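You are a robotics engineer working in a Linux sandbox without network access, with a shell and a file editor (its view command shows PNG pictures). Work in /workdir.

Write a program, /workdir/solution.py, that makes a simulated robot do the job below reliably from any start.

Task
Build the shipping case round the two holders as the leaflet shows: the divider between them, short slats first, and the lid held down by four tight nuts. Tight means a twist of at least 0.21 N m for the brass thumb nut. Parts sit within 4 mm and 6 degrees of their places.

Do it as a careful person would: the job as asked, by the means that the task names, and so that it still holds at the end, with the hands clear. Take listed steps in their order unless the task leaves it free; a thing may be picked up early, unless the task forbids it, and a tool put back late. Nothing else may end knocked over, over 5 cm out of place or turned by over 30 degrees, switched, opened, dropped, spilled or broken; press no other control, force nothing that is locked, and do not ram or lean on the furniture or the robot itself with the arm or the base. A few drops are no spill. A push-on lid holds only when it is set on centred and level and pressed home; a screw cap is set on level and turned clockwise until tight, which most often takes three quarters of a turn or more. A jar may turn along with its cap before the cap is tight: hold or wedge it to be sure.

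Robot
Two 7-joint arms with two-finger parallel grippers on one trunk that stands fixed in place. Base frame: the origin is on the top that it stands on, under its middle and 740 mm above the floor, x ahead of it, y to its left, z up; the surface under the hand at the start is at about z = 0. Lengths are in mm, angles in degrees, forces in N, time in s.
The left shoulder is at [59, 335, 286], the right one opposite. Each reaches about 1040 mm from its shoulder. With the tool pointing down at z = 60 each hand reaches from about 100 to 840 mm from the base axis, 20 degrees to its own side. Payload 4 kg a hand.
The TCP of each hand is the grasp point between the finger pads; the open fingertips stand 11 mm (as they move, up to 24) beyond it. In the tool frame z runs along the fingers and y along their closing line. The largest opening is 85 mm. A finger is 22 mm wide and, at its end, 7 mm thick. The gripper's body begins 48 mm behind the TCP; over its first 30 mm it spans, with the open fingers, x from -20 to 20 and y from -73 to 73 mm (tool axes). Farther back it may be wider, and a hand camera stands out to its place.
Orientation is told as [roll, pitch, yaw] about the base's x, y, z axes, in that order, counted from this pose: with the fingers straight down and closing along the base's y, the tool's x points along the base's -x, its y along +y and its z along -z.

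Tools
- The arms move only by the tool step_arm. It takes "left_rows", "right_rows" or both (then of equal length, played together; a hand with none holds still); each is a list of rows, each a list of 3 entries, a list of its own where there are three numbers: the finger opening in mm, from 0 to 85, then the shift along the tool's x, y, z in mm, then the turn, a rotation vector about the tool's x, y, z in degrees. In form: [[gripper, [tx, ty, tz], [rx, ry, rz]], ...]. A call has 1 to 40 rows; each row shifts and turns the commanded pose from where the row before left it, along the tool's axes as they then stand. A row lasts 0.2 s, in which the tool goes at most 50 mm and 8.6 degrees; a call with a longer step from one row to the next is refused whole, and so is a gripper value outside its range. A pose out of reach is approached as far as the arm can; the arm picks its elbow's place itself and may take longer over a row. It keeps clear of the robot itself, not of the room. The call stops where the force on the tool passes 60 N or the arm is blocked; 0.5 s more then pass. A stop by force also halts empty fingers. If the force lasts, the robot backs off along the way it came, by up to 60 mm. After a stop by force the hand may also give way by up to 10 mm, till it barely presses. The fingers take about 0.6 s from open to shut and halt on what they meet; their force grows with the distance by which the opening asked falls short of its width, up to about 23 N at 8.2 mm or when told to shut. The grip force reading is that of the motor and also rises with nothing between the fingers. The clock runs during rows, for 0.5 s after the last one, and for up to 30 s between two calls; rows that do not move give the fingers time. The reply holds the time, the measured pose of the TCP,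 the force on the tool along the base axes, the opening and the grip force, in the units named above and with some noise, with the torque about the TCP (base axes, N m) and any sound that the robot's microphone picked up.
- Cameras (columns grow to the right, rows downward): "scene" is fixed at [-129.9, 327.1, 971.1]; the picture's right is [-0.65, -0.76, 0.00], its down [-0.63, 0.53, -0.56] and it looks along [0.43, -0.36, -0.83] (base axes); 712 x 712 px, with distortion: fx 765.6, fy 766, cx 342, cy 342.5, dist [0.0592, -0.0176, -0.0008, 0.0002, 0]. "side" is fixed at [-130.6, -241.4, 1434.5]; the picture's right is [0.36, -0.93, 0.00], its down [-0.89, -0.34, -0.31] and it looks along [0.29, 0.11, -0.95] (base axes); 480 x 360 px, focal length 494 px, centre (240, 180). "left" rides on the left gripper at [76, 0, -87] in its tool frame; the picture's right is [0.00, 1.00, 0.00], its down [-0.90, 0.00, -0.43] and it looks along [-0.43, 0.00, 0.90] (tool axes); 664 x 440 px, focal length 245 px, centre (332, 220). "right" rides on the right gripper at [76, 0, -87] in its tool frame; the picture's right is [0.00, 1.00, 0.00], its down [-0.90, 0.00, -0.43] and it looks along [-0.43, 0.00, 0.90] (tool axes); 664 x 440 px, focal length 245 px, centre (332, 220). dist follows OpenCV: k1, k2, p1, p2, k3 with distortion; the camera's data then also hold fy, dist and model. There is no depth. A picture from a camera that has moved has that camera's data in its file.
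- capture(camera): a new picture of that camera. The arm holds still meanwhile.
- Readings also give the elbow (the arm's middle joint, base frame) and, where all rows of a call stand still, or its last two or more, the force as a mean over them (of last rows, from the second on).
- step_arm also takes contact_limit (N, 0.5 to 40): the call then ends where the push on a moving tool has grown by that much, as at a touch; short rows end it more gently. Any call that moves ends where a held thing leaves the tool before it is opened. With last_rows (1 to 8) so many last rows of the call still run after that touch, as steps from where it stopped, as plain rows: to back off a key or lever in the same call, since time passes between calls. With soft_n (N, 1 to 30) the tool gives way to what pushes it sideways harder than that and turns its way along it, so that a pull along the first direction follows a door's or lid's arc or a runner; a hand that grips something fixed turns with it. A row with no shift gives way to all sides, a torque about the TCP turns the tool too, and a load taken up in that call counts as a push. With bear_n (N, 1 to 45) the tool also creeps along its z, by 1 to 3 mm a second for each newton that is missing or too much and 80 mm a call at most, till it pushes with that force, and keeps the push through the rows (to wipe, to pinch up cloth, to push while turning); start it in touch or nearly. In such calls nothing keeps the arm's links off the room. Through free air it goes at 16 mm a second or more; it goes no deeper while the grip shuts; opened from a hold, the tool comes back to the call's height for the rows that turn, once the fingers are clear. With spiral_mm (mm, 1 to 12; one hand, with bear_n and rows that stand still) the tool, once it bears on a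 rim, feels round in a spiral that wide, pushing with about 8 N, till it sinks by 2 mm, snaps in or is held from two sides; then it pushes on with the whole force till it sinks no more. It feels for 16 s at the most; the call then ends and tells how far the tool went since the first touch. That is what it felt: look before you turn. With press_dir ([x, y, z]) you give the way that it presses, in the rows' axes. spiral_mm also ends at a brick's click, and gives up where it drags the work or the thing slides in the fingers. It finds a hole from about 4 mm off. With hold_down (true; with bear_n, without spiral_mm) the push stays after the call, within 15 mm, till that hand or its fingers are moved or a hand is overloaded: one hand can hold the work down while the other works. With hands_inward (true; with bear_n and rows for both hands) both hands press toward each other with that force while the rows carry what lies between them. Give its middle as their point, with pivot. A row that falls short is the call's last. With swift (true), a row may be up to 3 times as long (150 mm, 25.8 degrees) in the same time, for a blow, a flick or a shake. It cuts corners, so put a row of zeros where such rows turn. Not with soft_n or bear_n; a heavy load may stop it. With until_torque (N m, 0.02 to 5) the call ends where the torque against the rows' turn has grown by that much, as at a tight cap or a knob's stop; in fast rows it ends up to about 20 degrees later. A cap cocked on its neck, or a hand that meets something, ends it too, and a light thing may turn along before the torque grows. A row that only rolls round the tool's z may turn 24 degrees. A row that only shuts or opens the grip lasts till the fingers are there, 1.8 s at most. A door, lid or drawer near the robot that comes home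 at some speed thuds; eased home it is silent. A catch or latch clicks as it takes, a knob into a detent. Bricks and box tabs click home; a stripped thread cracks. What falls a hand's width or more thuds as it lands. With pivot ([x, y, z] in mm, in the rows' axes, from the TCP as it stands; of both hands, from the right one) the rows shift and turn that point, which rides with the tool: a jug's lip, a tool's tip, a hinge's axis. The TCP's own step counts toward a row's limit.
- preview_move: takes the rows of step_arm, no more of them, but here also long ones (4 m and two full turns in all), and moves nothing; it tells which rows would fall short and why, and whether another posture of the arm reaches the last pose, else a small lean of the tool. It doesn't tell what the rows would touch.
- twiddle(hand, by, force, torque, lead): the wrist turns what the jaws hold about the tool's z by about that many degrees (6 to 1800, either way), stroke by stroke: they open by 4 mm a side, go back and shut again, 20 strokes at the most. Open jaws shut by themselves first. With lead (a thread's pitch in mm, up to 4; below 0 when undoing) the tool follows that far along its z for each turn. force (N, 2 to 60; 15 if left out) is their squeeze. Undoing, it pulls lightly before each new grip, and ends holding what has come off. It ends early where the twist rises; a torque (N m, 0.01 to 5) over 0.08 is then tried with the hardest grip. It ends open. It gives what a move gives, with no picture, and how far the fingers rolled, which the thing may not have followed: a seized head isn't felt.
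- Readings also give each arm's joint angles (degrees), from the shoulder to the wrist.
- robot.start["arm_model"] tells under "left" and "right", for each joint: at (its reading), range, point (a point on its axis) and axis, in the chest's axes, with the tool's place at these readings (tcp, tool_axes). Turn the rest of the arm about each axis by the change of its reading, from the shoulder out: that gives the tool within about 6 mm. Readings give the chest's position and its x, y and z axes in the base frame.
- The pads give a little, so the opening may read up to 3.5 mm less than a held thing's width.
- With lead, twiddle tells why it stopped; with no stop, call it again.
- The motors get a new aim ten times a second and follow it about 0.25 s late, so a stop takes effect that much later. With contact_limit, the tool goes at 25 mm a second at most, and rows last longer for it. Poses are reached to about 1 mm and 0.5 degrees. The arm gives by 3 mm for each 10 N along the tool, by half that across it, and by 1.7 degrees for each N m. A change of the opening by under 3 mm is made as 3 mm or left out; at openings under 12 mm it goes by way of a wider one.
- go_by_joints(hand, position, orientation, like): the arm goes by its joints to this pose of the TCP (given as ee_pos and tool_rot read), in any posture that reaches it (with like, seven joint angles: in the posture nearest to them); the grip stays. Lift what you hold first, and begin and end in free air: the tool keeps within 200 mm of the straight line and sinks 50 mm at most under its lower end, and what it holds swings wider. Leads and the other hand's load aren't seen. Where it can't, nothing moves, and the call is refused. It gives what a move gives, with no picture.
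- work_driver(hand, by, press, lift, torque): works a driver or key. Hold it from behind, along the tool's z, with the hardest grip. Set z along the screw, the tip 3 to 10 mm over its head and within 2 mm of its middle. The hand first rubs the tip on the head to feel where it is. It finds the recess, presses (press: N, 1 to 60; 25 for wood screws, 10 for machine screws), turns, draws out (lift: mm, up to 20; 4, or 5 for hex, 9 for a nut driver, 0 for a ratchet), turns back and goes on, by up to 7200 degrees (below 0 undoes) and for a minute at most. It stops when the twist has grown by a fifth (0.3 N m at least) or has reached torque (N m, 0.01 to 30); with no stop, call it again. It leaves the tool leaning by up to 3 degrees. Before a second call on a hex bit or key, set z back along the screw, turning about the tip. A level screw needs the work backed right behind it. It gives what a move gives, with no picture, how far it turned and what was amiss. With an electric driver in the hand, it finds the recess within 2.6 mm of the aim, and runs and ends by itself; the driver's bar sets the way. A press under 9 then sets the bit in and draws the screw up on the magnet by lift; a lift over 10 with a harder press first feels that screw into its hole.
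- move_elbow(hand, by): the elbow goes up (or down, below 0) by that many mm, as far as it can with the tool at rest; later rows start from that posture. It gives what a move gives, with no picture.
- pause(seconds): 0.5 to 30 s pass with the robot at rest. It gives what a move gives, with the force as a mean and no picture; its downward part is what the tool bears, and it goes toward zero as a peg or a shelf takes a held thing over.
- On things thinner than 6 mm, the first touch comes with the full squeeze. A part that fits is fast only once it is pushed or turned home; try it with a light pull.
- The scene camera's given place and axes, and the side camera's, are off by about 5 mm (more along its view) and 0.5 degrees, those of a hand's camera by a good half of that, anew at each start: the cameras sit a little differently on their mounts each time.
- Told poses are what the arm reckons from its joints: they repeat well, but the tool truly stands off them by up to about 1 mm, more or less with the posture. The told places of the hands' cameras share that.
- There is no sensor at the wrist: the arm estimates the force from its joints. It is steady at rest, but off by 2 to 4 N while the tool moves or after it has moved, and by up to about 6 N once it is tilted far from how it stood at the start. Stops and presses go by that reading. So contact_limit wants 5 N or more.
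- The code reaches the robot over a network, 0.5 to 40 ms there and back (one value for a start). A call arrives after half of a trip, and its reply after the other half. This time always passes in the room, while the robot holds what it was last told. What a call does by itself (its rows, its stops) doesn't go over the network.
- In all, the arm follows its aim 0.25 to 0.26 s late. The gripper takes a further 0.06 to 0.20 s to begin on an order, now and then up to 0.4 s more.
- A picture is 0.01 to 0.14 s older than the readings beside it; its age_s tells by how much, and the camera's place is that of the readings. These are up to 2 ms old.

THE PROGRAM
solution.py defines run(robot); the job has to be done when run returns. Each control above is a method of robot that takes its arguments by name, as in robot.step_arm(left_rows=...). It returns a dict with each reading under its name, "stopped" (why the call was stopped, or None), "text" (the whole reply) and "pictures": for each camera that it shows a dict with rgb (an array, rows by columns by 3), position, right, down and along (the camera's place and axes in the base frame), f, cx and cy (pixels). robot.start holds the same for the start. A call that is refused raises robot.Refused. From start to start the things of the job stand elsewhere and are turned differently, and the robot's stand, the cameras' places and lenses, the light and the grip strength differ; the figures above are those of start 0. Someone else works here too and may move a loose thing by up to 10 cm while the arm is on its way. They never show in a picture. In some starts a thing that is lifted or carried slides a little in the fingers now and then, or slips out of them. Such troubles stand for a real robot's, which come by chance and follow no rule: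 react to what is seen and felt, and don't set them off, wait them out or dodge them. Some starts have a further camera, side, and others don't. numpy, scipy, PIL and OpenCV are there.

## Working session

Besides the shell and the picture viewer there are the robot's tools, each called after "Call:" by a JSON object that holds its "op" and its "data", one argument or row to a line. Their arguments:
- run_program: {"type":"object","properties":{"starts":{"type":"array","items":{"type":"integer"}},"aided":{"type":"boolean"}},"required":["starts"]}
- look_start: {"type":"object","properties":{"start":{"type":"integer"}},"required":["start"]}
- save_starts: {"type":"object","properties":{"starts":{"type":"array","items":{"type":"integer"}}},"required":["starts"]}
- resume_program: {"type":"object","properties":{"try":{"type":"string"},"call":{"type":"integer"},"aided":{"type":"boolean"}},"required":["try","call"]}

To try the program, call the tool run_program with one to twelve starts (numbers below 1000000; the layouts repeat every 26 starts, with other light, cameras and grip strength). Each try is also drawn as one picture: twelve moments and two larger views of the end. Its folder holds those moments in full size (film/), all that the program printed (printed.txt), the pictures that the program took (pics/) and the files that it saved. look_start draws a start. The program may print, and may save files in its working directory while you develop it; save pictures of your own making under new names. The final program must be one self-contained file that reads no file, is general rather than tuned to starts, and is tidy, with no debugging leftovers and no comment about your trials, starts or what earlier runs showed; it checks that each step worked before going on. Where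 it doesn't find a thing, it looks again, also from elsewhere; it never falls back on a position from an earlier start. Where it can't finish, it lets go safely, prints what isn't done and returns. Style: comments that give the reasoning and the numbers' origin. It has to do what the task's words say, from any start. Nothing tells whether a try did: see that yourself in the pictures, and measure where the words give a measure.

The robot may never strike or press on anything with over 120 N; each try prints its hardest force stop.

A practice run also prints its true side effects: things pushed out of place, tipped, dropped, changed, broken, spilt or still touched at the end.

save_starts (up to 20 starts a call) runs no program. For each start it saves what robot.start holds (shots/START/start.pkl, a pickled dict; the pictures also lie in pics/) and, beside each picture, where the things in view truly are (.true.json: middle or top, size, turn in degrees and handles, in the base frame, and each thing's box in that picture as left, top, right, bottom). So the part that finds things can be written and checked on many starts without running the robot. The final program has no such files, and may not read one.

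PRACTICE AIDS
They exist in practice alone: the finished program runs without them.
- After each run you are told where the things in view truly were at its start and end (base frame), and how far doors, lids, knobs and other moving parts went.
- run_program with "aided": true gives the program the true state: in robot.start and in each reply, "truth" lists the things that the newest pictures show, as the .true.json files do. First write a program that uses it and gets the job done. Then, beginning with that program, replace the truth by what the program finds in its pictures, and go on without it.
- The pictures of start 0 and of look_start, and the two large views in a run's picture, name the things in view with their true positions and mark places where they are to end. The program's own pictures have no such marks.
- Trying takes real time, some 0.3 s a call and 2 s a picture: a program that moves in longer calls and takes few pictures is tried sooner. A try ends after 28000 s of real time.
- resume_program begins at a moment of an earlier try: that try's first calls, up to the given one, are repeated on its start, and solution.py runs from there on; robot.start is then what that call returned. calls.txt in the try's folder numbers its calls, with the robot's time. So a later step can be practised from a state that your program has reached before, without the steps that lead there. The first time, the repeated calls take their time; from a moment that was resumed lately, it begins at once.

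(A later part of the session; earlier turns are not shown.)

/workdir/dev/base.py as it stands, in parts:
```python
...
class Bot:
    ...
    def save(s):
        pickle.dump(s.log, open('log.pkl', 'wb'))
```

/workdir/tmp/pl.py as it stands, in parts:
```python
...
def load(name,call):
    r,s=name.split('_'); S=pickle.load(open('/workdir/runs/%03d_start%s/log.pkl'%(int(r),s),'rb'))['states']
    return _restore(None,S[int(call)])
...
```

```bash
cd /workdir && sed -n 420,841p dev/p4_job.py
```

```text
        for arm in self.arms:
            takes = self.takes(self.other(arm), step)
            picks = [Plan(cost + more, arm, part, grasp, width, opening)
                     for part in self.in_reach(arm, parts) for grasp, width, cost in odd_grasps(part)
                     for more, opening in sorted(self.approaches(arm, part, grasp, width))[:1]]
            ways = (list(self.meetings(plan, takes)) for plan in sorted(picks, key=lambda plan: plan.cost))
            yield from itertools.chain(*itertools.islice(filter(None, ways), 20))

    def prying_plans(self, step, parts):
        """The ways to pry up the divider. Unless that is by an end, the other hand has to take it over."""
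        for arm in self.arms:
            takes = self.takes(self.other(arm), step)
            for part, (grasp, width, cost, settled) in itertools.product(self.in_reach(arm, parts), prying_grasps()):
                for more, opening in sorted(self.approaches(arm, part, grasp, width))[:1]:
                    plan = Plan(2 + cost + more, arm, part, grasp, width, opening, settled=settled)
                    upright = settled[2, 2] < -0.9 and self.seats(arm, step, inverse(settled))
                    yield from [plan] if upright else self.meetings(plan, takes)

    def shoving_plans(self, slats):
        """The ways to push one of the slats along by its end, until it stands out past what lies beside it. It has
        to stay on the table, where an arm can fold to it. The nearly shut fingers go 7 mm down its end face."""
        for arm in self.arms:
            for slat, way, shift in itertools.product(self.in_reach(arm, slats), (-1, 1), (40, 75, 110)):
                frame, solids = slat.resting(), self.obstacles(but=slat)
                points, shove = carry(frame, slat.shape.edges[:, :3]), way * shift * unit(frame[:3, 0] * (1, 1, 0))
                room = min(clearance(points + part_way, solids) for part_way in np.linspace(0 * X, shove, 9))
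                x, y, _ = (points + shove - self.case.pose[1, 3] * Y).T
                if room < min(clearance(points, solids), 4) - 2 or x.mean() < 200 or np.abs(y).max() > TABLE_Y:
                    continue
                end = pose(*points.mean(axis=0)[:2], points[:, 2].max() - 7, yaw=angles(frame)[2])
                for aside, yaw in itertools.product((-5, 0, 5), (0, 180)):
                    tool = end @ pose(-way * (slat.shape.feet[0, 0] + 31), aside, tip_reach(6), yaw=yaw) @ DOWN
                    there, grasp = shifted(tool, shove), inverse(frame) @ tool
                    if arm.strain(there) < 1 and clearance(carry(there, hand_points(6)), solids) > 2:
                        yield from (Plan(5 - shift / 100 + more, arm, slat, grasp, 0, opening, shove=shove)
                                    for more, opening in self.approaches(arm, slat, grasp, 0) if opening == 6)

    def plan(self, step):
        """The simplest plan with most room to spare. The less simple ones count too after setbacks, or if
        it costs over 5, which is when the fingers would rub. A part that has gone astray is taken first,
        since it may lie on others."""
        def poor():
            return all(plan.cost > 5 for plan in plans)

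        parts = self.lying(step.shape)
        for group in ([part for part in parts if part.astray and self.setbacks < 4], parts):
            ready = [part for part in group if part.shape is step.shape]
            plans = list(self.direct_plans(step, ready, False))
            if poor() or self.setbacks > 1:
                plans += self.direct_plans(step, ready, True)
            if ready and (poor() or self.setbacks > 2):
                plans += self.two_handed_plans(step, ready)
            if step.shape is DIVIDER and poor():
                plans += self.prying_plans(step, [part for part in group if part.astray])
            if step.shape in (SHORT, LONG) and group is parts and poor():
                plans += self.shoving_plans(group)
            plans += self.tipping_plans([part for part in group if part not in ready])
            if plans:
                return min(plans, key=lambda plan: plan.cost)
        raise Trouble(f"no {step.shape.name} can be had")

    def seize(self, arm, part, grasp, width, back, solids):
        """Closes the fingers on the part, coming from the direction back. It may have been moved since
        it was last seen, so it is found again from afar, from close by and between the open fingers."""
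        def aim(distance=0):
            return shifted(part.pose @ grasp, distance * back)

        views = [arm.look()]
        self.locate_part(part, views, solids)
        if np.linalg.norm((aim(HOVER) - arm.tool)[:3, 3]) > 20:
            arm.move(aim(HOVER))
            views.append(arm.look())
            self.locate_part(part, views[-1:], solids)
            self.locate_part(part, views, solids)
        if arm.feel(aim()):
            raise Trouble(f"the fingers met something on the way to the {part.shape.name}")
        self.locate_part(part, [arm.look()] + views[-1:], solids)
        if np.linalg.norm((aim() - arm.tool)[:3, 3]) > 1.2:
            arm.feel(aim())
        arm.set_grip(0)
        # A part that is gripped askew begins to turn flat; a tapered one is met where it is widest.
        if not (width + part.shape.width) / 2 - 2.8 < arm.opening < 1.07 * width + 2.8:
            raise Trouble(f"the fingers didn't close on the {part.shape.name}")
        # Closing has squared the part to the pads; only its place in their plane is as it was.
        x, _, z, _, swing, _ = untwist(inverse(arm.tool) @ aim())
        arm.load = Part(part.shape, pose(x, 0, z, pitch=swing) @ inverse(grasp))

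    def nut_way(self, arm):
        """A nut that falls bounces and rolls, and under the leaflet it can't be had. So it is first drawn
        back from the leaflet and then brought up to the case, and low over the table if there is room."""
        x, y, _ = (self.case.pose - arm.tool)[:3, 3]
        back, along = min(x, 0) * X, (y - np.clip(y, -PLATE_Y - 110, PLATE_Y + 110)) * Y
        shifts = [*np.linspace(0, back, 5), *np.linspace(back, back + along, 5)[1:]]
        bulk, solids = arm.bulk(), self.obstacles()
        for lift in (40 * Z, TRAVEL_Z * Z):
            way = [shifted(arm.tool, lift + shift) for shift in shifts]
            tools = way + [arm.aloft(way[-1])]
            if all(arm.strain(tool) < 1 and clearance(carry(tool, bulk), solids) > 4 for tool in tools):
                return way
        return []

    def pick(self, plan):
        arm, part, tool = plan.arm, plan.part, plan.part.resting() @ plan.grasp
        self.make_way_for(arm)
        self.tried.append(tool)
        self.loose.remove(part)
        arm.grip = float(plan.opening)
        arm.travel(arm.aloft(shifted(tool, HOVER * upward(tool))))
        self.seize(arm, part, plan.grasp, plan.width, upward(tool), self.obstacles())
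        self.taken_from = part.pose
        if plan.settled is not None:
            arm.load.pose = inverse(plan.settled)
        if part.shape is DIVIDER and not part.astray:       # its stand stays behind
            self.keep_clear_of(box((-45, 45), (-18, 18), (-STAND_BOTTOM, 22), part.pose))
        if not part.astray:
            way = [shifted(arm.tool, 25 * Z)] + (self.nut_way(arm) if part.shape is NUT else [])
            arm.move(*way, arm.aloft(way[-1]))
        elif arm.feel(arm.aloft(shifted(arm.tool, 30 * Z)), 2 * TOUCH):
            raise Trouble(f"the {part.shape.name} is caught on something")

    def push_along(self, plan):
        arm, part = plan.arm, plan.part
        self.make_way_for(arm)
        self.tried.append(part.resting() @ plan.grasp)
        arm.grip = float(plan.opening)
        arm.travel(shifted(self.tried[-1], HOVER * Z))
        self.locate_part(part, [arm.look()], self.obstacles(but=part))
        if arm.feel(part.resting() @ plan.grasp):
            raise Trouble(f"the fingers met something on the way to the {part.shape.name}")
        arm.feel(shifted(arm.tool, plan.shove))
        arm.move(shifted(arm.tool, -5 * unit(plan.shove)))
        self.survey(arm)

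    def hand_over(self, giver, tool, take):
        """The giver holds its part out at that pose and the other hand takes it over."""
        taker = self.other(giver)
        giver.travel(tool)
        with contextlib.suppress(Trouble):      # its own camera may have it edge-on; the taker looks in any case
            self.locate_load(giver)
        part = Part(giver.load.shape, giver.tool @ giver.load.pose, astray=True)
        try:
            taker.grip = part.shape.width + 20
            taker.travel(part.pose @ take @ pose(z=-STAND_OFF))
            self.seize(taker, part, take, part.shape.width, -taker.tool[:3, 2],
                       moved(hand_solids(round(giver.opening)), giver.tool))
            giver.load, self.taken_from, self.busy = None, None, taker
        finally:
            empty = taker if giver.load else giver
            empty.set_grip(min(empty.opening + 16, 85))
            empty.move(empty.tool @ pose(z=-STAND_OFF))
            empty.park()

    def fetch(self, step):
        """Gets a part for the step into the hand that is to set it in, and gives that arm. A slat that is
        hemmed in is freed first, and a fallen nut is righted; either takes three moves at most."""
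        for _ in range(4):
            plan = self.plan(step)
            if plan.shove is not None:
                self.push_along(plan)
                continue
            self.pick(plan)
            if plan.meeting:
                self.hand_over(plan.arm, *plan.meeting)
            if not plan.tipped:
                return self.busy
            plan.arm.load, self.taken_from = Part(plan.tipped.shape, plan.arm.load.pose @ plan.tipped.pose), None
            self.loose.append(self.put_back(plan.arm))
            self.clear_hands()
        raise Trouble(f"the {step.shape.name} still can't be taken as it lies")

    # ---- putting it in

    def vantages(self, arm, view, hover):
        """Poses near hover from which, with that from hover itself, the camera sees all four rods
        past the fingers and their load. A nut is kept from over the gap behind the case."""
        rods = carry(self.case.pose, [(x, y, z) for x, y in RODS for z in np.linspace(40, ROD_TOP - 2, 24)])
        corners = carry(arm.load.pose, 1.25 * arm.load.shape.feet)

        def sight(tool):
            there = view.from_tool(tool)
            return (there.sees(rods, self.in_case()) / np.linalg.norm(rods - there.eye, axis=1)).reshape(4, -1).sum(1)

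        aside = range(-150, 151, 50)
        tools = [shifted(hover, shift) for shift in itertools.product(aside, aside, (15, 70))]
        farthest = max(hover[0, 3], self.case.pose[0, 3] + ROD_X) if arm.load.shape is NUT else np.inf
        tools = [tool for tool in tools if arm.strain(tool) < 0.97 and arm.polar(tool)[0] > UPRIGHT
                 and tool[0, 3] <= farthest
                 and clearance(carry(tool, np.vstack([hand_points(20), corners])), self.fixed) > 30]
        sights, seen, chosen = [sight(tool) for tool in tools], sight(hover), []
        while tools and len(chosen) < 2 and (not chosen or seen.min() < 0.02):
            k = np.argmax([np.sum(np.sqrt(seen + more)) for more in sights])
            chosen.append(tools.pop(k))
            seen = seen + sights.pop(k)
        return sorted(chosen, key=lambda tool: apart(tool, arm.tool))

    def misfit(self, arm, seat):
        """How far the held part's feet are off their places sideways, and their heights."""
        feet = carry(inverse(self.case.pose) @ arm.tool @ arm.load.pose, arm.load.shape.feet)
        return np.linalg.norm((feet - carry(seat, arm.load.shape.feet))[:, :2], axis=1).max(), feet[:, 2]

    def line_up(self, arm, step):
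        """Brings the held part to just over where it begins to engage; gives the seat aimed at."""
        view = self.locate_load(arm)
        _, seat = self.easiest(self.seats(arm, step, arm.load.pose), arm.yaw(arm.tool))
        if seat is None:
            raise Trouble(f"the {step.shape.name} can't be brought to its place in this grip")
        views = []
        for tool in self.vantages(arm, view, self.tool_at(seat, arm.load.pose, TRAVEL_Z)):
            arm.travel(tool)
            views.append(arm.look())
        self.locate_case(views)
        self.awaited = step
        arm.travel(self.tool_at(seat, arm.load.pose, TRAVEL_Z))
        views.append(self.locate_load(arm))
        self.locate_case(views)
        if step.entry < ROD_TOP:
            if arm.feel(self.tool_at(seat, arm.load.pose, step.entry + 16)):
                raise Trouble(f"the {step.shape.name} met something on its way down")
            self.locate_case(views + [self.locate_load(arm)])
        # The joints stick by about 0.6 mm, so the aim is corrected in short moves that all go down.
        for gap in (9, 5, 3, 2):
            arm.feel(self.tool_at(seat, arm.load.pose, step.entry + gap))
            if gap < 9 and self.misfit(arm, seat)[0] < 0.8:
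                break
        return seat

    def insert(self, arm, step):
        """Lowers the held part onto what guides it and lets go; False if it didn't engage."""
        seat = self.line_up(arm, step)
        drops = step.release > step.seat[2, 3]
        for force in (TOUCH, 1.5 * TOUCH, 2 * TOUCH):
            arm.feel(self.tool_at(seat, arm.load.pose, step.release - (0 if drops else 3)), force)
            self.locate_load(arm)
            off, heights = self.misfit(arm, seat)
            if off < 4 and heights.max() < step.release + (8 if drops else 4):
                arm.load = None
                arm.set_grip(step.shape.width + 8)
                arm.move(arm.aloft(shifted(arm.tool, 30 * Z)))
                return True
            if off > 4 or heights.min() > step.entry - 4:
                break                   # it stands on the rim; if it only rubs, it is aimed anew and pushed on
        arm.feel(shifted(arm.tool, (step.entry + 5 - heights.min()) * Z), 2 * TOUCH)
        arm.move(arm.aloft(arm.tool))
        return False

    def in_place(self, step, views, to_beat=()):
        """Whether the pictures show the step's part in the case. The divider may lean in its slot until the
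        holders stand beside it, and a slat may hang askew on the rods until the next layer lands on it."""
        leans = [pose(roll=lean) for lean in ((0, 1.5, -1.5, 3, -3, 4.5, -4.5) if step.shape is DIVIDER else (0,))]
        lifts = np.arange(8, step.release - step.seat[2, 3] + 1, 8)
        hangs = [pose(z=lift, pitch=lean) for lift in lifts for lean in (0, 3.5, -3.5)]
        seat, least = self.case.pose @ step.seat, max([0.6, *to_beat])
        return any(fit(step.shape, seat @ guess, views, SEATED, self.in_case()).support > least
                   for guess in leans + hangs)

    def put_in(self, step):
        arm = self.fetch(step)
        if not any(self.insert(arm, step) for _ in range(4)):
            raise Trouble(f"the {step.shape.name} doesn't go in")
        if not self.in_place(step, [arm.look()]):
            arm.move(shifted(arm.tool, (-40, 0, 40)))
            if not self.in_place(step, [arm.look()]):
                raise Trouble(f"the {step.shape.name} isn't to be seen in its place")

    # ---- the nuts

    @staticmethod
    def holds_fast(arm):
        """Turns the nut with the full grip, in small steps. Once it stands still, its corners (it is 2 mm
        wider over them, every 45 degrees) force the pads apart. The twist is greatest as they leave a flat,
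        so when they have passed from one corner to the next, the nut has had all that the fingers can
        give. Gives the greatest twist read, or None if the nut just turned on."""
        arm.set_grip(0)
        openings, twists, fast = [arm.opening], [], False
        while len(twists) < 7 or (len(twists) < 30 and (np.ptp(openings[-8:]) > 0.7 or max(twists[-2:]) > 0.3)):
            arm.roll(7, THREAD_PITCH)
            fast |= any(min(corner, arm.opening) > flat + 1 for corner, flat in itertools.combinations(openings, 2))
            openings.append(arm.opening)
            twists.append(arm.twist)
            if fast and max(twists) > TIGHT + TWIST_NOISE:
                break
        return max(twists) if fast else None

    def locate_nut(self, step, views, play):
        """The nut on its rod, at whatever height; play is how far off the rod's place it may be."""
        guesses = [self.case.pose @ shifted(step.seat, lift * Z) for lift in (0, 4, THREAD_TOP - NUT_SEAT)]
        nut = max((fit(NUT, guess, views, (play, play, 4, 0.3, 0.3, 0.01), reaches=FAR)
                   for guess in guesses), key=lambda part: part.support)
        if nut.support < NUT.least - 0.1:
            raise Trouble("the nut isn't to be seen on its rod")
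        return nut.pose

    def tighten(self, step):
        """Runs the nut down and tightens it, in strokes as long as the wrist's range."""
        arm = max(self.arms, key=lambda arm: arm.side * step.seat[1, 3])
        self.make_way_for(arm)
        grasp = self.case.pose @ step.seat @ pinch(0.5, NUT_HEIGHT, NUT.width, 0)
        first_yaw = arm.middle_yaw(grasp) + STROKE / 2 + 8 * arm.side

        def turned():
            return (first_yaw - arm.yaw(arm.tool) + 10) % 360 - 10

        def look_from_both_sides():
            """Two pictures half a turn apart place the nut against the very axis that the hand turns about."""
            views = [arm.look()]
            arm.roll(-turned() if turned() > 130 else 180)
            return self.locate_nut(step, views + [arm.look()], 3)

        arm.grip = NUT.width + 9
        arm.travel(pose(*grasp[:3, 3] + 40 * Z, yaw=first_yaw - 180) @ DOWN)
        nut = look_from_both_sides()
        grasp = pose(*nut[:2, 3], grasp[2, 3], yaw=first_yaw) @ DOWN
        # Until it is about down by its height in the pictures, or the twist rises, it is just spun.
        spins = 0 if step.down else int(360 * (nut[2, 3] + 0.5 - NUT_SEAT) / THREAD_PITCH // STROKE)
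        for stroke in range(20):        # seven whole ones take it down
            if arm.feel(grasp):
                raise Trouble("the fingers met something beside the nut")
            reached = self.holds_fast(arm) if stroke >= spins else arm.set_grip(0)
            if reached is not None:
                break
            if abs(arm.opening - NUT.width - 1) > 3:
                raise Trouble("the fingers didn't close on the nut")
            self.steps += self.tight    # it draws the stack together, which may slacken the others
            self.tight = []
            if arm.roll(STROKE - turned(), THREAD_PITCH, until_torque=3.6 * TWIST_NOISE):
                spins = 0
            arm.set_grip(NUT.width + 9)
            arm.roll(-turned())
        else:
            raise Trouble("the nut doesn't get tight")
        arm.set_grip(NUT.width + 9)
        arm.move(shifted(arm.tool, 40 * Z))
        gap = look_from_both_sides()[2, 3] - NUT_SEAT
        print(f"A nut stands fast at {reached:.2f} N m, {gap:.1f} mm from its seat.")
        if gap > 3:
            raise Trouble("the nut binds before it is down")
        if reached < TIGHT:
            raise Trouble("the fingers slip on the nut before it is tight")
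        step.down = True

    # ---- the whole job

    def finish(self, step):
        self.steps.remove(step)
        self.awaited, self.tried, self.setbacks = None, [], 0
        if isinstance(step, Tightening):
            self.tight.append(step)
            next(part for part in self.built if part.shape is NUT and apart(part.pose, step.seat) < 1).pose = step.seat
        else:
            self.built.append(Part(step.shape, step.seat))
        if step.shape is LID:           # nuts are small and hide easily; now the table is clear
            self.stale = list(self.arms)

    def free_place(self, arm):
        """Where the held part has most room on the table, and can well be taken up again."""
        solids, bulk, held = self.obstacles(), arm.bulk(), inverse(arm.load.pose)
        onward = [grasp for grasp, *_ in tipping_grasps(arm.load.shape)] if arm.load.shape is NUT_SHAPES[1] else [held]

        def merit(place):
            def strain(grasp):
                return max(arm.strain(place @ grasp), arm.strain(shifted(place @ grasp, TRAVEL_Z * Z)))
            return clearance(carry(place @ held, bulk), solids) - 300 * max(strain(held), min(map(strain, onward))) ** 8

        ys = self.case.pose[1, 3] + arm.side * np.linspace(200, TABLE_Y - PLATE_Y, 6)
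        return max((pose(x, y, yaw=yaw) for x in range(250, 551, 60) for y in ys for yaw in range(0, 360, 45)),
                   key=merit)

    def put_back(self, arm):
        """Sets the held part down, where it was taken from if that will do, and gives it as it then lies.
        It goes down slowly all the way, since it may hang otherwise than is thought."""
        self.make_way_for(arm)
        load, place = arm.load, self.free_place(arm) if self.taken_from is None else self.taken_from
        arm.travel(arm.aloft(place @ inverse(load.pose)))
        self.awaited = None
        arm.feel(shifted(place @ inverse(load.pose), -2 * Z))
        arm.load = None
        return Part(load.shape, place)

    def clear_hands(self):
        """Empties the hands and lifts them."""
        for arm in self.arms:
            if arm.load:
                self.put_back(arm)
            if arm.grip == 0:
                arm.set_grip(min(arm.opening + 9, 85))
            if differ(arm.tool, arm.aloft(arm.tool)):
                arm.move(arm.aloft(arm.tool))

    def attempt(self):
        """Does the next step, after a new look round if one is due."""
        try:
            self.clear_hands()
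            while self.stale:
                self.survey(self.stale[0])
                self.stale = [arm for arm in self.stale if arm is not self.busy]
            step = self.steps[0]
            if isinstance(step, Tightening):
                self.tighten(step)
            else:
                self.put_in(step)
            self.finish(step)
        except self.mishaps as trouble:
            print(f"Looking again: {trouble}.")
            self.setbacks += 1
            other = self.other(self.busy)
            self.stale = [self.busy, other] if other in self.stale or self.setbacks > 1 else [self.busy]

    def run(self):
        while self.steps and self.setbacks < 7:
            self.attempt()
        try:
            self.clear_hands()
            for arm in self.arms:
                arm.park()
        except self.mishaps as trouble:
            print(f"The hands couldn't be put away: {trouble}.")
        left = [step.shape.name if step.shape else "tightening of a nut" for step in self.steps]
        print(f"Not done: {', '.join(left)}." if left else "The case is built and its four nuts are tight.")


def run(robot):
    Job(robot).run()
```

```bash
cd /workdir && cat dev/p3_arm.py; ls runs/046_start142; tail -120 runs/046_start142/calls.txt | cut -c1-200
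```

```text
# ---------------------------------------------------------------- moving

DOWN = pose(pitch=180)                  # the tool's axes at roll, pitch and yaw zero
UPPER_ARM, FOREARM, WRIST = 421.0, 314.0, 310.0     # from the arm model; the last one ends at the TCP
UPRIGHT = 280                           # with the wrist this far out from the shoulder the upper arm is upright
TRAVEL_Z = ROD_TOP + 18                 # nothing on the table is taller than the rods
TOUCH = 8                               # N; the force reading is off by up to 4 N in motion


def lean_and_yaw(tool):
    """The tool's turn from straight down as a lean about a level axis (x, y) and then a yaw.
    Unlike roll and pitch, this stays well defined when the tool lies level."""
    x, y, z = (tool @ DOWN)[2, :3]
    lean = unit([y, -x, 0]) * np.degrees(np.arccos(np.clip(z, -1, 1)))
    level = tool @ DOWN @ twist(np.r_[0, 0, 0, -lean])
    return np.r_[lean[:2], np.degrees(np.arctan2(level[1, 0], level[0, 0]))]


class Trouble(Exception):
    """A step didn't go as planned. It may be tried again after a new look."""


class Arm:
    """One hand: where it is, what it holds, and how to move it and look with it."""

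    def __init__(self, robot, name):
        self.robot, self.name, self.side = robot, name, 1 if name == "left" else -1
        start = robot.start
        self.shoulder = np.add(start["chest position"], start["arm_model"][name]["point"][1])
        self.grip, self.idle_twist = float(np.clip(start[name + "_grip_width"], 0, 85)), 0.0
        self.read(start)
        self.holder = inverse(self.tool) @ camera_pose(start["pictures"][name])
        self.mount, self.calibrated = np.zeros(6), False
        self.load = None                # the part in the fingers, with its pose in the tool frame
        self.slipped_at = None          # where a part fell from them that hasn't been found yet
        self.keep_out = joined()        # the solids that stand higher than the rods

    def read(self, reply):
        self.tool = pose(*reply[self.name + "_ee_pos"], *reply[self.name + "_tool_rot"]) @ DOWN
        self.opening, self.joints = reply[self.name + "_grip_width"], reply[self.name + "_joint angles"]
        # The twist against a clockwise turn. Its zero wanders, so it is averaged while the fingers are open.
        reading = -float(np.dot(reply[self.name + "_moment"], self.tool[:3, 2]))
        if self.grip > 0:
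            self.idle_twist += (reading - self.idle_twist) / 5
        self.twist = reading - self.idle_twist

    def look(self):
        """A picture is up to 0.14 s older than the camera's told place, so the arm is left to settle first."""
        self.read(self.robot.pause(seconds=0.5))
        picture = self.robot.capture(camera=self.name)["pictures"][self.name]
        return View(picture, self.holder, self.mount, self.opening, self.load.solids() if self.load else ())

    # ---- what the arm can reach

    def middle_yaw(self, tool):
        """The middle of the last joint's range lies 140 degrees round from the arm's own direction."""
        x, y, _ = carry(tool, -WRIST * Z) - self.shoulder
        return np.degrees(np.arctan2(y, x)) + 140 * self.side

    def yaw(self, tool):
        """The tool's yaw, counted within that range, so that no move winds past the joint's stop."""
        middle = self.middle_yaw(tool)
        return middle + (lean_and_yaw(tool)[2] - middle + 180) % 360 - 180

    def polar(self, tool):
        """The wrist's distance and bearing from the shoulder, seen from above; the TCP's height;
        and the tool's lean and yaw."""
        x, y, _ = carry(tool, -WRIST * Z) - self.shoulder
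        return np.r_[np.hypot(x, y), np.degrees(np.arctan2(y, x)), tool[2, 3], lean_and_yaw(tool)[:2], self.yaw(tool)]

    def from_polar(self, distance, bearing, z, roll, pitch, yaw):
        tool = pose(z=z, yaw=yaw) @ twist([0, 0, 0, roll, pitch, 0]) @ DOWN
        wrist = self.shoulder + carry(pose(yaw=bearing), distance * X)
        return shifted(tool, (wrist + WRIST * tool[:3, 2]) * (1, 1, 0))

    def strain(self, tool):
        """How near the pose is to the joints' limits; it is in reach below 1. The elbow's range
        keeps the wrist 243 to 734 mm from the shoulder, and the wrist bends by up to 117 degrees."""
        line = carry(tool, -WRIST * Z) - self.shoulder
        length, out = np.linalg.norm(line), unit(line)
        cosine = np.clip((FOREARM ** 2 + length ** 2 - UPPER_ARM ** 2) / (2 * FOREARM * length), -1, 1)
        forearm = out * cosine - unit(Z - out[2] * out) * np.sqrt(1 - cosine ** 2)
        bend = np.degrees(np.arccos(forearm @ tool[:3, 2]))
        return max(abs(length - 488) / 236, bend / 112, abs(self.yaw(tool) - self.middle_yaw(tool)) / 176)

    def bulk(self):
        """Points on the hand and its load, in the tool frame."""
        points = hand_points(round(self.opening))
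        if self.load is None:
            return points
        shape = self.load.shape
        return np.vstack([points, carry(self.load.pose, np.vstack([shape.feet, shape.edges[::3, :3]]))])

    def aloft(self, tool):
        """The pose raised until fingers and load clear everything on the table."""
        return shifted(tool, max(TRAVEL_Z - carry(tool, self.bulk())[:, 2].min(), 0) * Z)

    # ---- rows

    def between(self, start, end, shares):
        """Poses on the way from start to end, on an arc round the shoulder."""
        a, b = self.polar(start), self.polar(end)
        return [self.from_polar(*(a + share * (b - a))) for share in shares]

    def rows(self, way, step):
        """Rows along the poses, of at most step mm and 8.2 degrees (the limits are 50 and 8.6), with
        a half step at each end for a gentle start and stop."""
        rows = []
        for start, end in itertools.pairwise(way):
            marks = self.between(start, end, np.arange(9) / 8)
            eighths = [untwist(inverse(a) @ b) for a, b in itertools.pairwise(marks)]
            count = int(np.ceil(8 * (np.linalg.norm(np.reshape(eighths, (8, 2, 3)), axis=2) / (step, 8.2)).max()))
            shares = [0, 1] if count < 2 else np.clip((np.arange(count + 2) - 0.5) / count, 0, 1)
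            for a, b in itertools.pairwise(self.between(start, end, shares)):
                row = untwist(inverse(a) @ b)
                rows.append([self.grip, row[:3].tolist(), row[3:].tolist()])
        return rows

    def send(self, rows, **options):
        for first in range(0, len(rows), 40):
            reply = self.robot.step_arm(**{self.name + "_rows": rows[first:first + 40]}, **options)
            self.read(reply)
            if self.load and self.opening < self.load.shape.width - 4:
                name, self.load, self.slipped_at = self.load.shape.name, None, self.tool[:2, 3]
                raise Trouble(f"the {name} slipped out of the fingers")
            if reply["stopped"]:
                return reply["stopped"]
        return None

    def play(self, rows, **options):
        """Plays the rows; gives the reason if the tool didn't get to their end. Rows are always
        counted from the measured pose, so the joints' lag doesn't add up from move to move."""
        aim = functools.reduce(np.matmul, (twist(np.r_[shift, turn]) for _, shift, turn in rows), self.tool)
        stopped = self.send(rows, **options)
        miss = untwist(inverse(aim) @ self.tool)
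        if stopped or (np.linalg.norm(miss[:3]) < 10 and np.linalg.norm(miss[3:]) < 3):
            return stopped
        self.send(self.rows([aim, self.tool], 47))      # only a stop calls the commanded pose back by itself
        return "out of reach"

    # ---- moves

    def move(self, *targets):
        """Through free air; slowly with a nut, which would roll far if it were thrown."""
        stopped = self.play(self.rows([self.tool, *targets], 20 if self.load and self.load.shape in NUT_SHAPES else 47))
        if stopped:
            raise Trouble(f"the {self.name} hand didn't get where it was sent: {stopped}")

    def feel(self, target, force=TOUCH):
        """Slowly toward the target; True if a touch ended the move."""
        return self.play(self.rows([self.tool, target], 5), contact_limit=force) is not None

        self.grip = float(opening)
        self.play([[self.grip, [0, 0, 0], [0, 0, 0]]])

    def roll(self, turn, lead=0.0, **options):
        """Turns the tool about its own z, following a thread of that lead; True if it was stopped."""
        count = int(abs(turn) // 23.9) + 1
        return self.play([[self.grip, [0, 0, lead * turn / 360 / count], [0, 0, turn / count]]] * count,
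                         **options) is not None

    def route(self, start, end):
        """The way between two raised poses. A turn made with the upper arm upright winds the shoulder up,
        and swings the load against the arm's column. So wide turns are made farther out, if there is room.
        A leaning tool swings wide as it turns; where that has no room, it is set straight for the turn."""
        a, b = self.polar(start), self.polar(end)
        ways = [[start, end]] if np.abs(a - b)[[1, 5]].max() < 30 else []
        for kept, distance, lift in itertools.product((1, 0), UPRIGHT + np.array([150, 100, 50]), (0, 70, 140)):
            turn = [self.from_polar(max(kept * out, distance), bearing, z + lift, kept * roll, kept * pitch, yaw)
                    for out, bearing, z, roll, pitch, yaw in (a, b)]
            ways.append([start, *turn, end])
        bulk = self.bulk()

        def room(tools):
            points = np.vstack([carry(tool, bulk) for tool in tools])
            return (min(clearance(points, self.keep_out), points[:, 2].min() - TRAVEL_Z + 35, 30)
                    - 300 * max(max(map(self.strain, tools)) - 1, 0))

        enough, rooms = room([start, end]) - 3, []
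        for way in ways:
            legs = itertools.pairwise(way)
            rooms.append(room([tool for leg in legs for tool in self.between(*leg, np.arange(16) / 16)]))
            if rooms[-1] > enough:
                break
        return ways[np.argmax(rooms)]

    def travel(self, target):
        """Up, across and down to the target."""
        if self.wound_up():
            self.unwind()
        way = [self.tool, *self.route(self.aloft(self.tool), self.aloft(target)), target]
        self.move(*(a for before, a in itertools.pairwise(way[:-1]) if differ(a, before) and differ(a, target)), target)

    def park(self):
        """To its own side, clear of where the other hand works."""
        rest = pose(420, 500 * self.side, 300, yaw=40 * self.side) @ DOWN
        if apart(self.tool, rest) > 30:
            self.travel(rest)

    # ---- the posture

    def last_joint(self, tool):
        """About where the last joint stands at that pose in the usual posture."""
        return 20 - self.side * (self.yaw(tool) - self.middle_yaw(tool))

    def wound_up(self):
        """The arm picks its own elbow, and may come to stand with its shoulder turned half round, or
        with its wrist on the far side of the last joint's stop."""
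        first, second, third, *_, last = self.joints
        return second < -15 or max(abs(first), abs(third)) > 145 or abs(last - self.last_joint(self.tool)) > 180

    def unwind(self):
        """Back to the usual posture. With the upper arm upright the first and third joints turn about
        the same line, so there they can be turned back without the hand swinging far."""
        _, bearing, *_, yaw = self.polar(self.tool)
        self.play(self.rows([self.tool, self.aloft(self.tool), self.from_polar(330, bearing, 430, 0, 0, yaw)], 47))
        target = self.from_polar(350, bearing, 430, 0, 0, bearing + 90 * self.side)
        try:
            self.read(self.robot.move_elbow(hand=self.name, by=100))
            self.read(self.robot.go_by_joints(
                hand=self.name, position=target[:3, 3].tolist(), orientation=angles(target @ DOWN).tolist(),
                like=[float(-bearing * self.side), 5, 0, 80, 0, 95, float(self.last_joint(target))]))
        except self.robot.Refused as refusal:
            print(f"The {self.name} arm keeps its posture: {refusal}")
calls.txt
film
film.png
pics
printed.txt
solution.py
1112 1620.9 s step_arm
1113 1621.9 s pause
1114 1621.9 s capture
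1115 1623.7 s step_arm
1116 1624.7 s pause
1117 1624.7 s capture
1118 1629.0 s step_arm
1119 1630.0 s pause
1120 1630.0 s capture
1121 1633.2 s step_arm
1122 1634.2 s pause
1123 1634.2 s capture
1124 1640.3 s step_arm
1125 1641.3 s pause
1126 1641.4 s capture
1127 1643.7 s step_arm
1128 1644.7 s pause
1129 1644.7 s capture
1130 1647.8 s step_arm
1131 1648.8 s pause
1132 1648.8 s capture
1133 1651.1 s step_arm
1134 1652.1 s pause
1135 1652.2 s capture
1136 1655.9 s step_arm
1137 1656.9 s pause
1138 1656.9 s capture
1139 1659.9 s step_arm
1140 1660.9 s pause
1141 1660.9 s capture
1142 1666.1 s step_arm
1143 1668.0 s step_arm
1144 1669.0 s pause
1145 1669.0 s capture
1146 1671.4 s step_arm
1147 1672.4 s pause
1148 1672.4 s capture
1149 1675.3 s step_arm
1150 1676.3 s pause
1151 1676.4 s capture
1152 1678.0 s step_arm
1153 1679.0 s pause
1154 1679.1 s capture
1155 1682.8 s step_arm
1156 1683.8 s pause
1157 1683.8 s capture
1158 1688.2 s step_arm
1159 1689.2 s pause
1160 1689.2 s capture
1161 1693.0 s step_arm
1162 1694.0 s pause
1163 1694.0 s capture
1164 1696.9 s step_arm
1165 1697.9 s pause
1166 1697.9 s capture
1167 1700.3 s step_arm
1168 1701.3 s pause
1169 1701.3 s capture
1170 1703.7 s step_arm
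1171 1704.7 s pause
1172 1704.7 s capture
1173 1707.6 s step_arm
1174 1708.6 s pause
1175 1708.7 s capture
1176 1719.4 s step_arm
1177 1720.4 s pause
1178 1720.5 s capture
1179 1722.8 s step_arm
1180 1723.8 s pause
1181 1723.8 s capture
1182 1727.2 s step_arm
1183 1728.2 s pause
1184 1728.2 s capture
1185 1730.7 s step_arm
1186 1731.7 s pause
1187 1731.7 s capture
1188 1736.0 s step_arm
1189 1737.0 s pause
1190 1737.0 s capture
1191 1740.2 s step_arm
1192 1741.2 s pause
1193 1741.2 s capture
1194 1743.3 s step_arm
1195 1744.3 s pause
1196 1744.3 s capture
1197 1749.0 s step_arm
1198 1750.0 s pause
1199 1750.0 s capture
1200 1754.1 s step_arm
1201 1755.1 s pause
1202 1755.2 s capture
1203 1758.3 s step_arm
1204 1759.3 s pause
1205 1759.3 s capture
1206 1762.1 s step_arm
1207 1763.1 s pause
1208 1763.1 s capture
1209 1766.5 s step_arm
1210 1767.5 s pause
1211 1767.5 s capture
1212 1778.1 s step_arm
1213 1779.8 s step_arm
1214 1780.9 s pause
1215 1780.9 s capture
1216 1783.2 s step_arm
1217 1784.2 s pause
1218 1784.2 s capture
1219 1787.6 s step_arm
1220 1788.6 s pause
1221 1788.6 s capture
1222 1790.1 s step_arm
1223 1791.1 s pause
1224 1791.2 s capture
1225 1795.3 s step_arm
1226 1796.3 s pause
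1227 1796.3 s capture
1228 1799.6 s step_arm
1229 1800.6 s pause
1230 1800.7 s capture
1231 1806.5 s step_arm
```

```bash
cd /workdir && python3 - <<'E'
import os,json,re
d='runs/046_start142/pics'
fs=sorted([f for f in os.listdir(d) if f.endswith('.json')],key=lambda f:int(f.split('_')[0]))
print(len(fs))
for f in fs[-110:]:
    j=json.load(open(d+'/'+f))
    print(f,[round(x) for x in j['position']],[round(x,2) for x in j['along']])
E
```

```text
313
892_left.json [535, 134, 330] [-0.4, -0.13, -0.91]
895_left.json [484, 36, 338] [-0.11, 0.41, -0.9]
898_left.json [447, 185, 337] [0.1, -0.42, -0.9]
958_left.json [539, 89, 335] [-0.42, 0.12, -0.9]
961_left.json [390, 130, 336] [0.41, -0.11, -0.9]
964_left.json [505, 203, 328] [0.33, 0.27, -0.91]
967_left.json [507, 204, 156] [0.33, 0.28, -0.9]
970_left.json [506, 203, 114] [0.33, 0.28, -0.9]
978_left.json [358, 472, 381] [0.01, -0.0, -1.0]
981_left.json [473, 358, 424] [0.06, 0.18, -0.98]
984_left.json [478, 400, 377] [-0.37, 0.21, -0.9]
987_left.json [441, 212, 360] [-0.17, 0.2, -0.96]
990_left.json [300, 141, 379] [0.05, 0.08, -1.0]
994_left.json [429, 138, 439] [0.09, -0.0, -1.0]
997_left.json [243, 319, 398] [0.39, -0.19, -0.9]
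1000_left.json [253, 151, 397] [0.36, 0.24, -0.9]
1003_left.json [403, 78, 398] [-0.03, 0.43, -0.9]
1006_left.json [542, 173, 397] [-0.39, 0.19, -0.9]
1009_left.json [529, 339, 397] [-0.36, -0.24, -0.9]
1012_left.json [380, 412, 398] [0.03, -0.43, -0.9]
1015_left.json [369, 440, 382] [0.01, 0.0, -1.0]
1018_left.json [484, 327, 424] [0.06, 0.17, -0.98]
1021_left.json [489, 368, 377] [-0.37, 0.21, -0.9]
1024_left.json [452, 180, 359] [-0.18, 0.21, -0.96]
1027_left.json [311, 109, 378] [0.05, 0.08, -1.0]
1030_left.json [439, 106, 439] [0.1, -0.01, -1.0]
1033_left.json [251, 285, 397] [0.39, -0.18, -0.9]
1036_left.json [264, 119, 398] [0.36, 0.24, -0.9]
1040_left.json [413, 47, 398] [-0.03, 0.42, -0.91]
1043_left.json [552, 140, 398] [-0.39, 0.19, -0.9]
1046_left.json [540, 308, 397] [-0.36, -0.24, -0.9]
1049_left.json [390, 380, 397] [0.03, -0.43, -0.9]
1053_right.json [372, -488, 380] [0.01, -0.01, -1.0]
1056_right.json [486, -378, 423] [0.06, -0.17, -0.98]
1059_right.json [486, -417, 377] [-0.37, -0.21, -0.9]
1062_right.json [451, -230, 358] [-0.18, -0.21, -0.96]
1065_right.json [311, -159, 377] [0.05, -0.08, -1.0]
1068_right.json [442, -154, 437] [0.09, -0.0, -1.0]
1071_right.json [475, -696, 273] [-0.82, 0.05, -0.56]
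1075_right.json [392, -437, 381] [0.02, 0.0, -1.0]
1078_right.json [507, -326, 422] [0.06, -0.17, -0.98]
1081_right.json [507, -365, 377] [-0.37, -0.22, -0.9]
1085_right.json [471, -179, 359] [-0.17, -0.2, -0.96]
1088_right.json [334, -106, 377] [0.05, -0.09, -1.0]
1091_right.json [462, -101, 437] [0.1, -0.0, -1.0]
1095_left.json [392, 490, 383] [0.0, 0.01, -1.0]
1098_left.json [504, 380, 425] [0.07, 0.16, -0.98]
1101_left.json [510, 419, 377] [-0.37, 0.22, -0.9]
1104_left.json [472, 232, 360] [-0.17, 0.21, -0.96]
1107_left.json [332, 162, 379] [0.05, 0.08, -1.0]
1110_left.json [460, 156, 439] [0.1, 0.0, -1.0]
1113_left.json [272, 338, 397] [0.39, -0.19, -0.9]
1116_left.json [284, 172, 397] [0.36, 0.24, -0.9]
1119_left.json [435, 99, 397] [-0.03, 0.43, -0.9]
1122_left.json [573, 192, 398] [-0.38, 0.19, -0.9]
1125_left.json [561, 360, 398] [-0.36, -0.24, -0.9]
1128_left.json [410, 432, 398] [0.03, -0.43, -0.9]
1131_left.json [332, 459, 382] [0.01, -0.0, -1.0]
1134_left.json [447, 345, 423] [0.06, 0.17, -0.98]
1138_left.json [451, 388, 378] [-0.38, 0.21, -0.9]
1141_left.json [414, 198, 359] [-0.17, 0.2, -0.96]
1144_left.json [274, 128, 378] [0.04, 0.09, -1.0]
1147_left.json [400, 125, 439] [0.1, -0.01, -0.99]
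1150_left.json [214, 305, 398] [0.39, -0.19, -0.9]
1153_left.json [225, 139, 398] [0.36, 0.23, -0.9]
1156_left.json [376, 66, 397] [-0.03, 0.43, -0.9]
1159_left.json [514, 160, 398] [-0.38, 0.19, -0.9]
1162_left.json [503, 326, 398] [-0.36, -0.24, -0.9]
1165_left.json [352, 398, 399] [0.03, -0.43, -0.9]
1169_right.json [334, -470, 380] [0.01, -0.0, -1.0]
1172_right.json [448, -358, 424] [0.06, -0.17, -0.98]
1175_right.json [448, -398, 377] [-0.37, -0.22, -0.9]
1178_right.json [411, -212, 358] [-0.17, -0.21, -0.96]
1181_right.json [276, -140, 377] [0.05, -0.09, -1.0]
1184_right.json [404, -134, 436] [0.1, 0.0, -1.0]
1187_right.json [403, -486, 382] [0.01, -0.0, -1.0]
1191_right.json [513, -374, 423] [0.06, -0.17, -0.98]
1194_right.json [514, -414, 376] [-0.38, -0.22, -0.9]
1197_right.json [478, -228, 359] [-0.17, -0.2, -0.96]
1200_right.json [340, -157, 378] [0.05, -0.08, -1.0]
1203_right.json [469, -150, 437] [0.1, -0.0, -1.0]
1207_left.json [398, 444, 382] [0.01, -0.01, -1.0]
1210_left.json [513, 331, 424] [0.06, 0.17, -0.98]
1213_left.json [516, 371, 378] [-0.37, 0.21, -0.9]
1216_left.json [478, 182, 360] [-0.17, 0.21, -0.96]
1219_left.json [338, 112, 378] [0.05, 0.08, -1.0]
1222_left.json [280, 290, 397] [0.38, -0.19, -0.9]
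1225_left.json [291, 124, 398] [0.36, 0.23, -0.9]
1228_left.json [442, 49, 397] [-0.03, 0.43, -0.9]
1231_left.json [579, 144, 398] [-0.38, 0.19, -0.9]
1234_left.json [569, 311, 398] [-0.36, -0.24, -0.9]
1237_left.json [416, 384, 397] [0.03, -0.43, -0.9]
1240_left.json [361, 499, 383] [0.0, 0.0, -1.0]
1243_left.json [475, 386, 425] [0.06, 0.17, -0.98]
1246_left.json [479, 427, 377] [-0.37, 0.22, -0.9]
1250_left.json [442, 240, 359] [-0.17, 0.21, -0.96]
1253_left.json [302, 169, 379] [0.05, 0.08, -1.0]
1256_left.json [429, 165, 440] [0.1, 0.0, -1.0]
1259_left.json [243, 346, 397] [0.38, -0.19, -0.9]
1262_left.json [254, 179, 397] [0.36, 0.24, -0.9]
1265_left.json [404, 105, 398] [-0.03, 0.43, -0.9]
1268_left.json [543, 200, 398] [-0.39, 0.19, -0.9]
1271_left.json [530, 366, 398] [-0.36, -0.24, -0.9]
1274_left.json [380, 439, 397] [0.03, -0.43, -0.9]
1278_right.json [364, -430, 381] [0.01, 0.0, -1.0]
1281_right.json [477, -318, 423] [0.06, -0.17, -0.98]
1284_right.json [476, -358, 376] [-0.37, -0.21, -0.9]
1287_right.json [440, -170, 360] [-0.17, -0.21, -0.96]
1290_right.json [304, -100, 377] [0.05, -0.08, -1.0]
1293_right.json [432, -93, 437] [0.1, -0.0, -1.0]
```

```bash
cd /workdir && python3 - <<'E'
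from PIL import Image
d='runs/046_start142/pics/'
names=['970_left','978_left','981_left','984_left','987_left','994_left','1003_left','1006_left','1009_left']
W,H=664,440
im=Image.new('RGB',(W*3,H*3))
for i,n in enumerate(names):
    im.paste(Image.open(d+n+'.png'),((i%3)*W,(i//3)*H))
im.save('tmp/c142.png')
names=['1053_right','1056_right','1059_right','1062_right','1068_right','1071_right']
im=Image.new('RGB',(W*3,H*2))
for i,n in enumerate(names):
    im.paste(Image.open(d+n+'.png'),((i%3)*W,(i//3)*H))
im.save('tmp/c142b.png')
E
```

```text
(no output)
```

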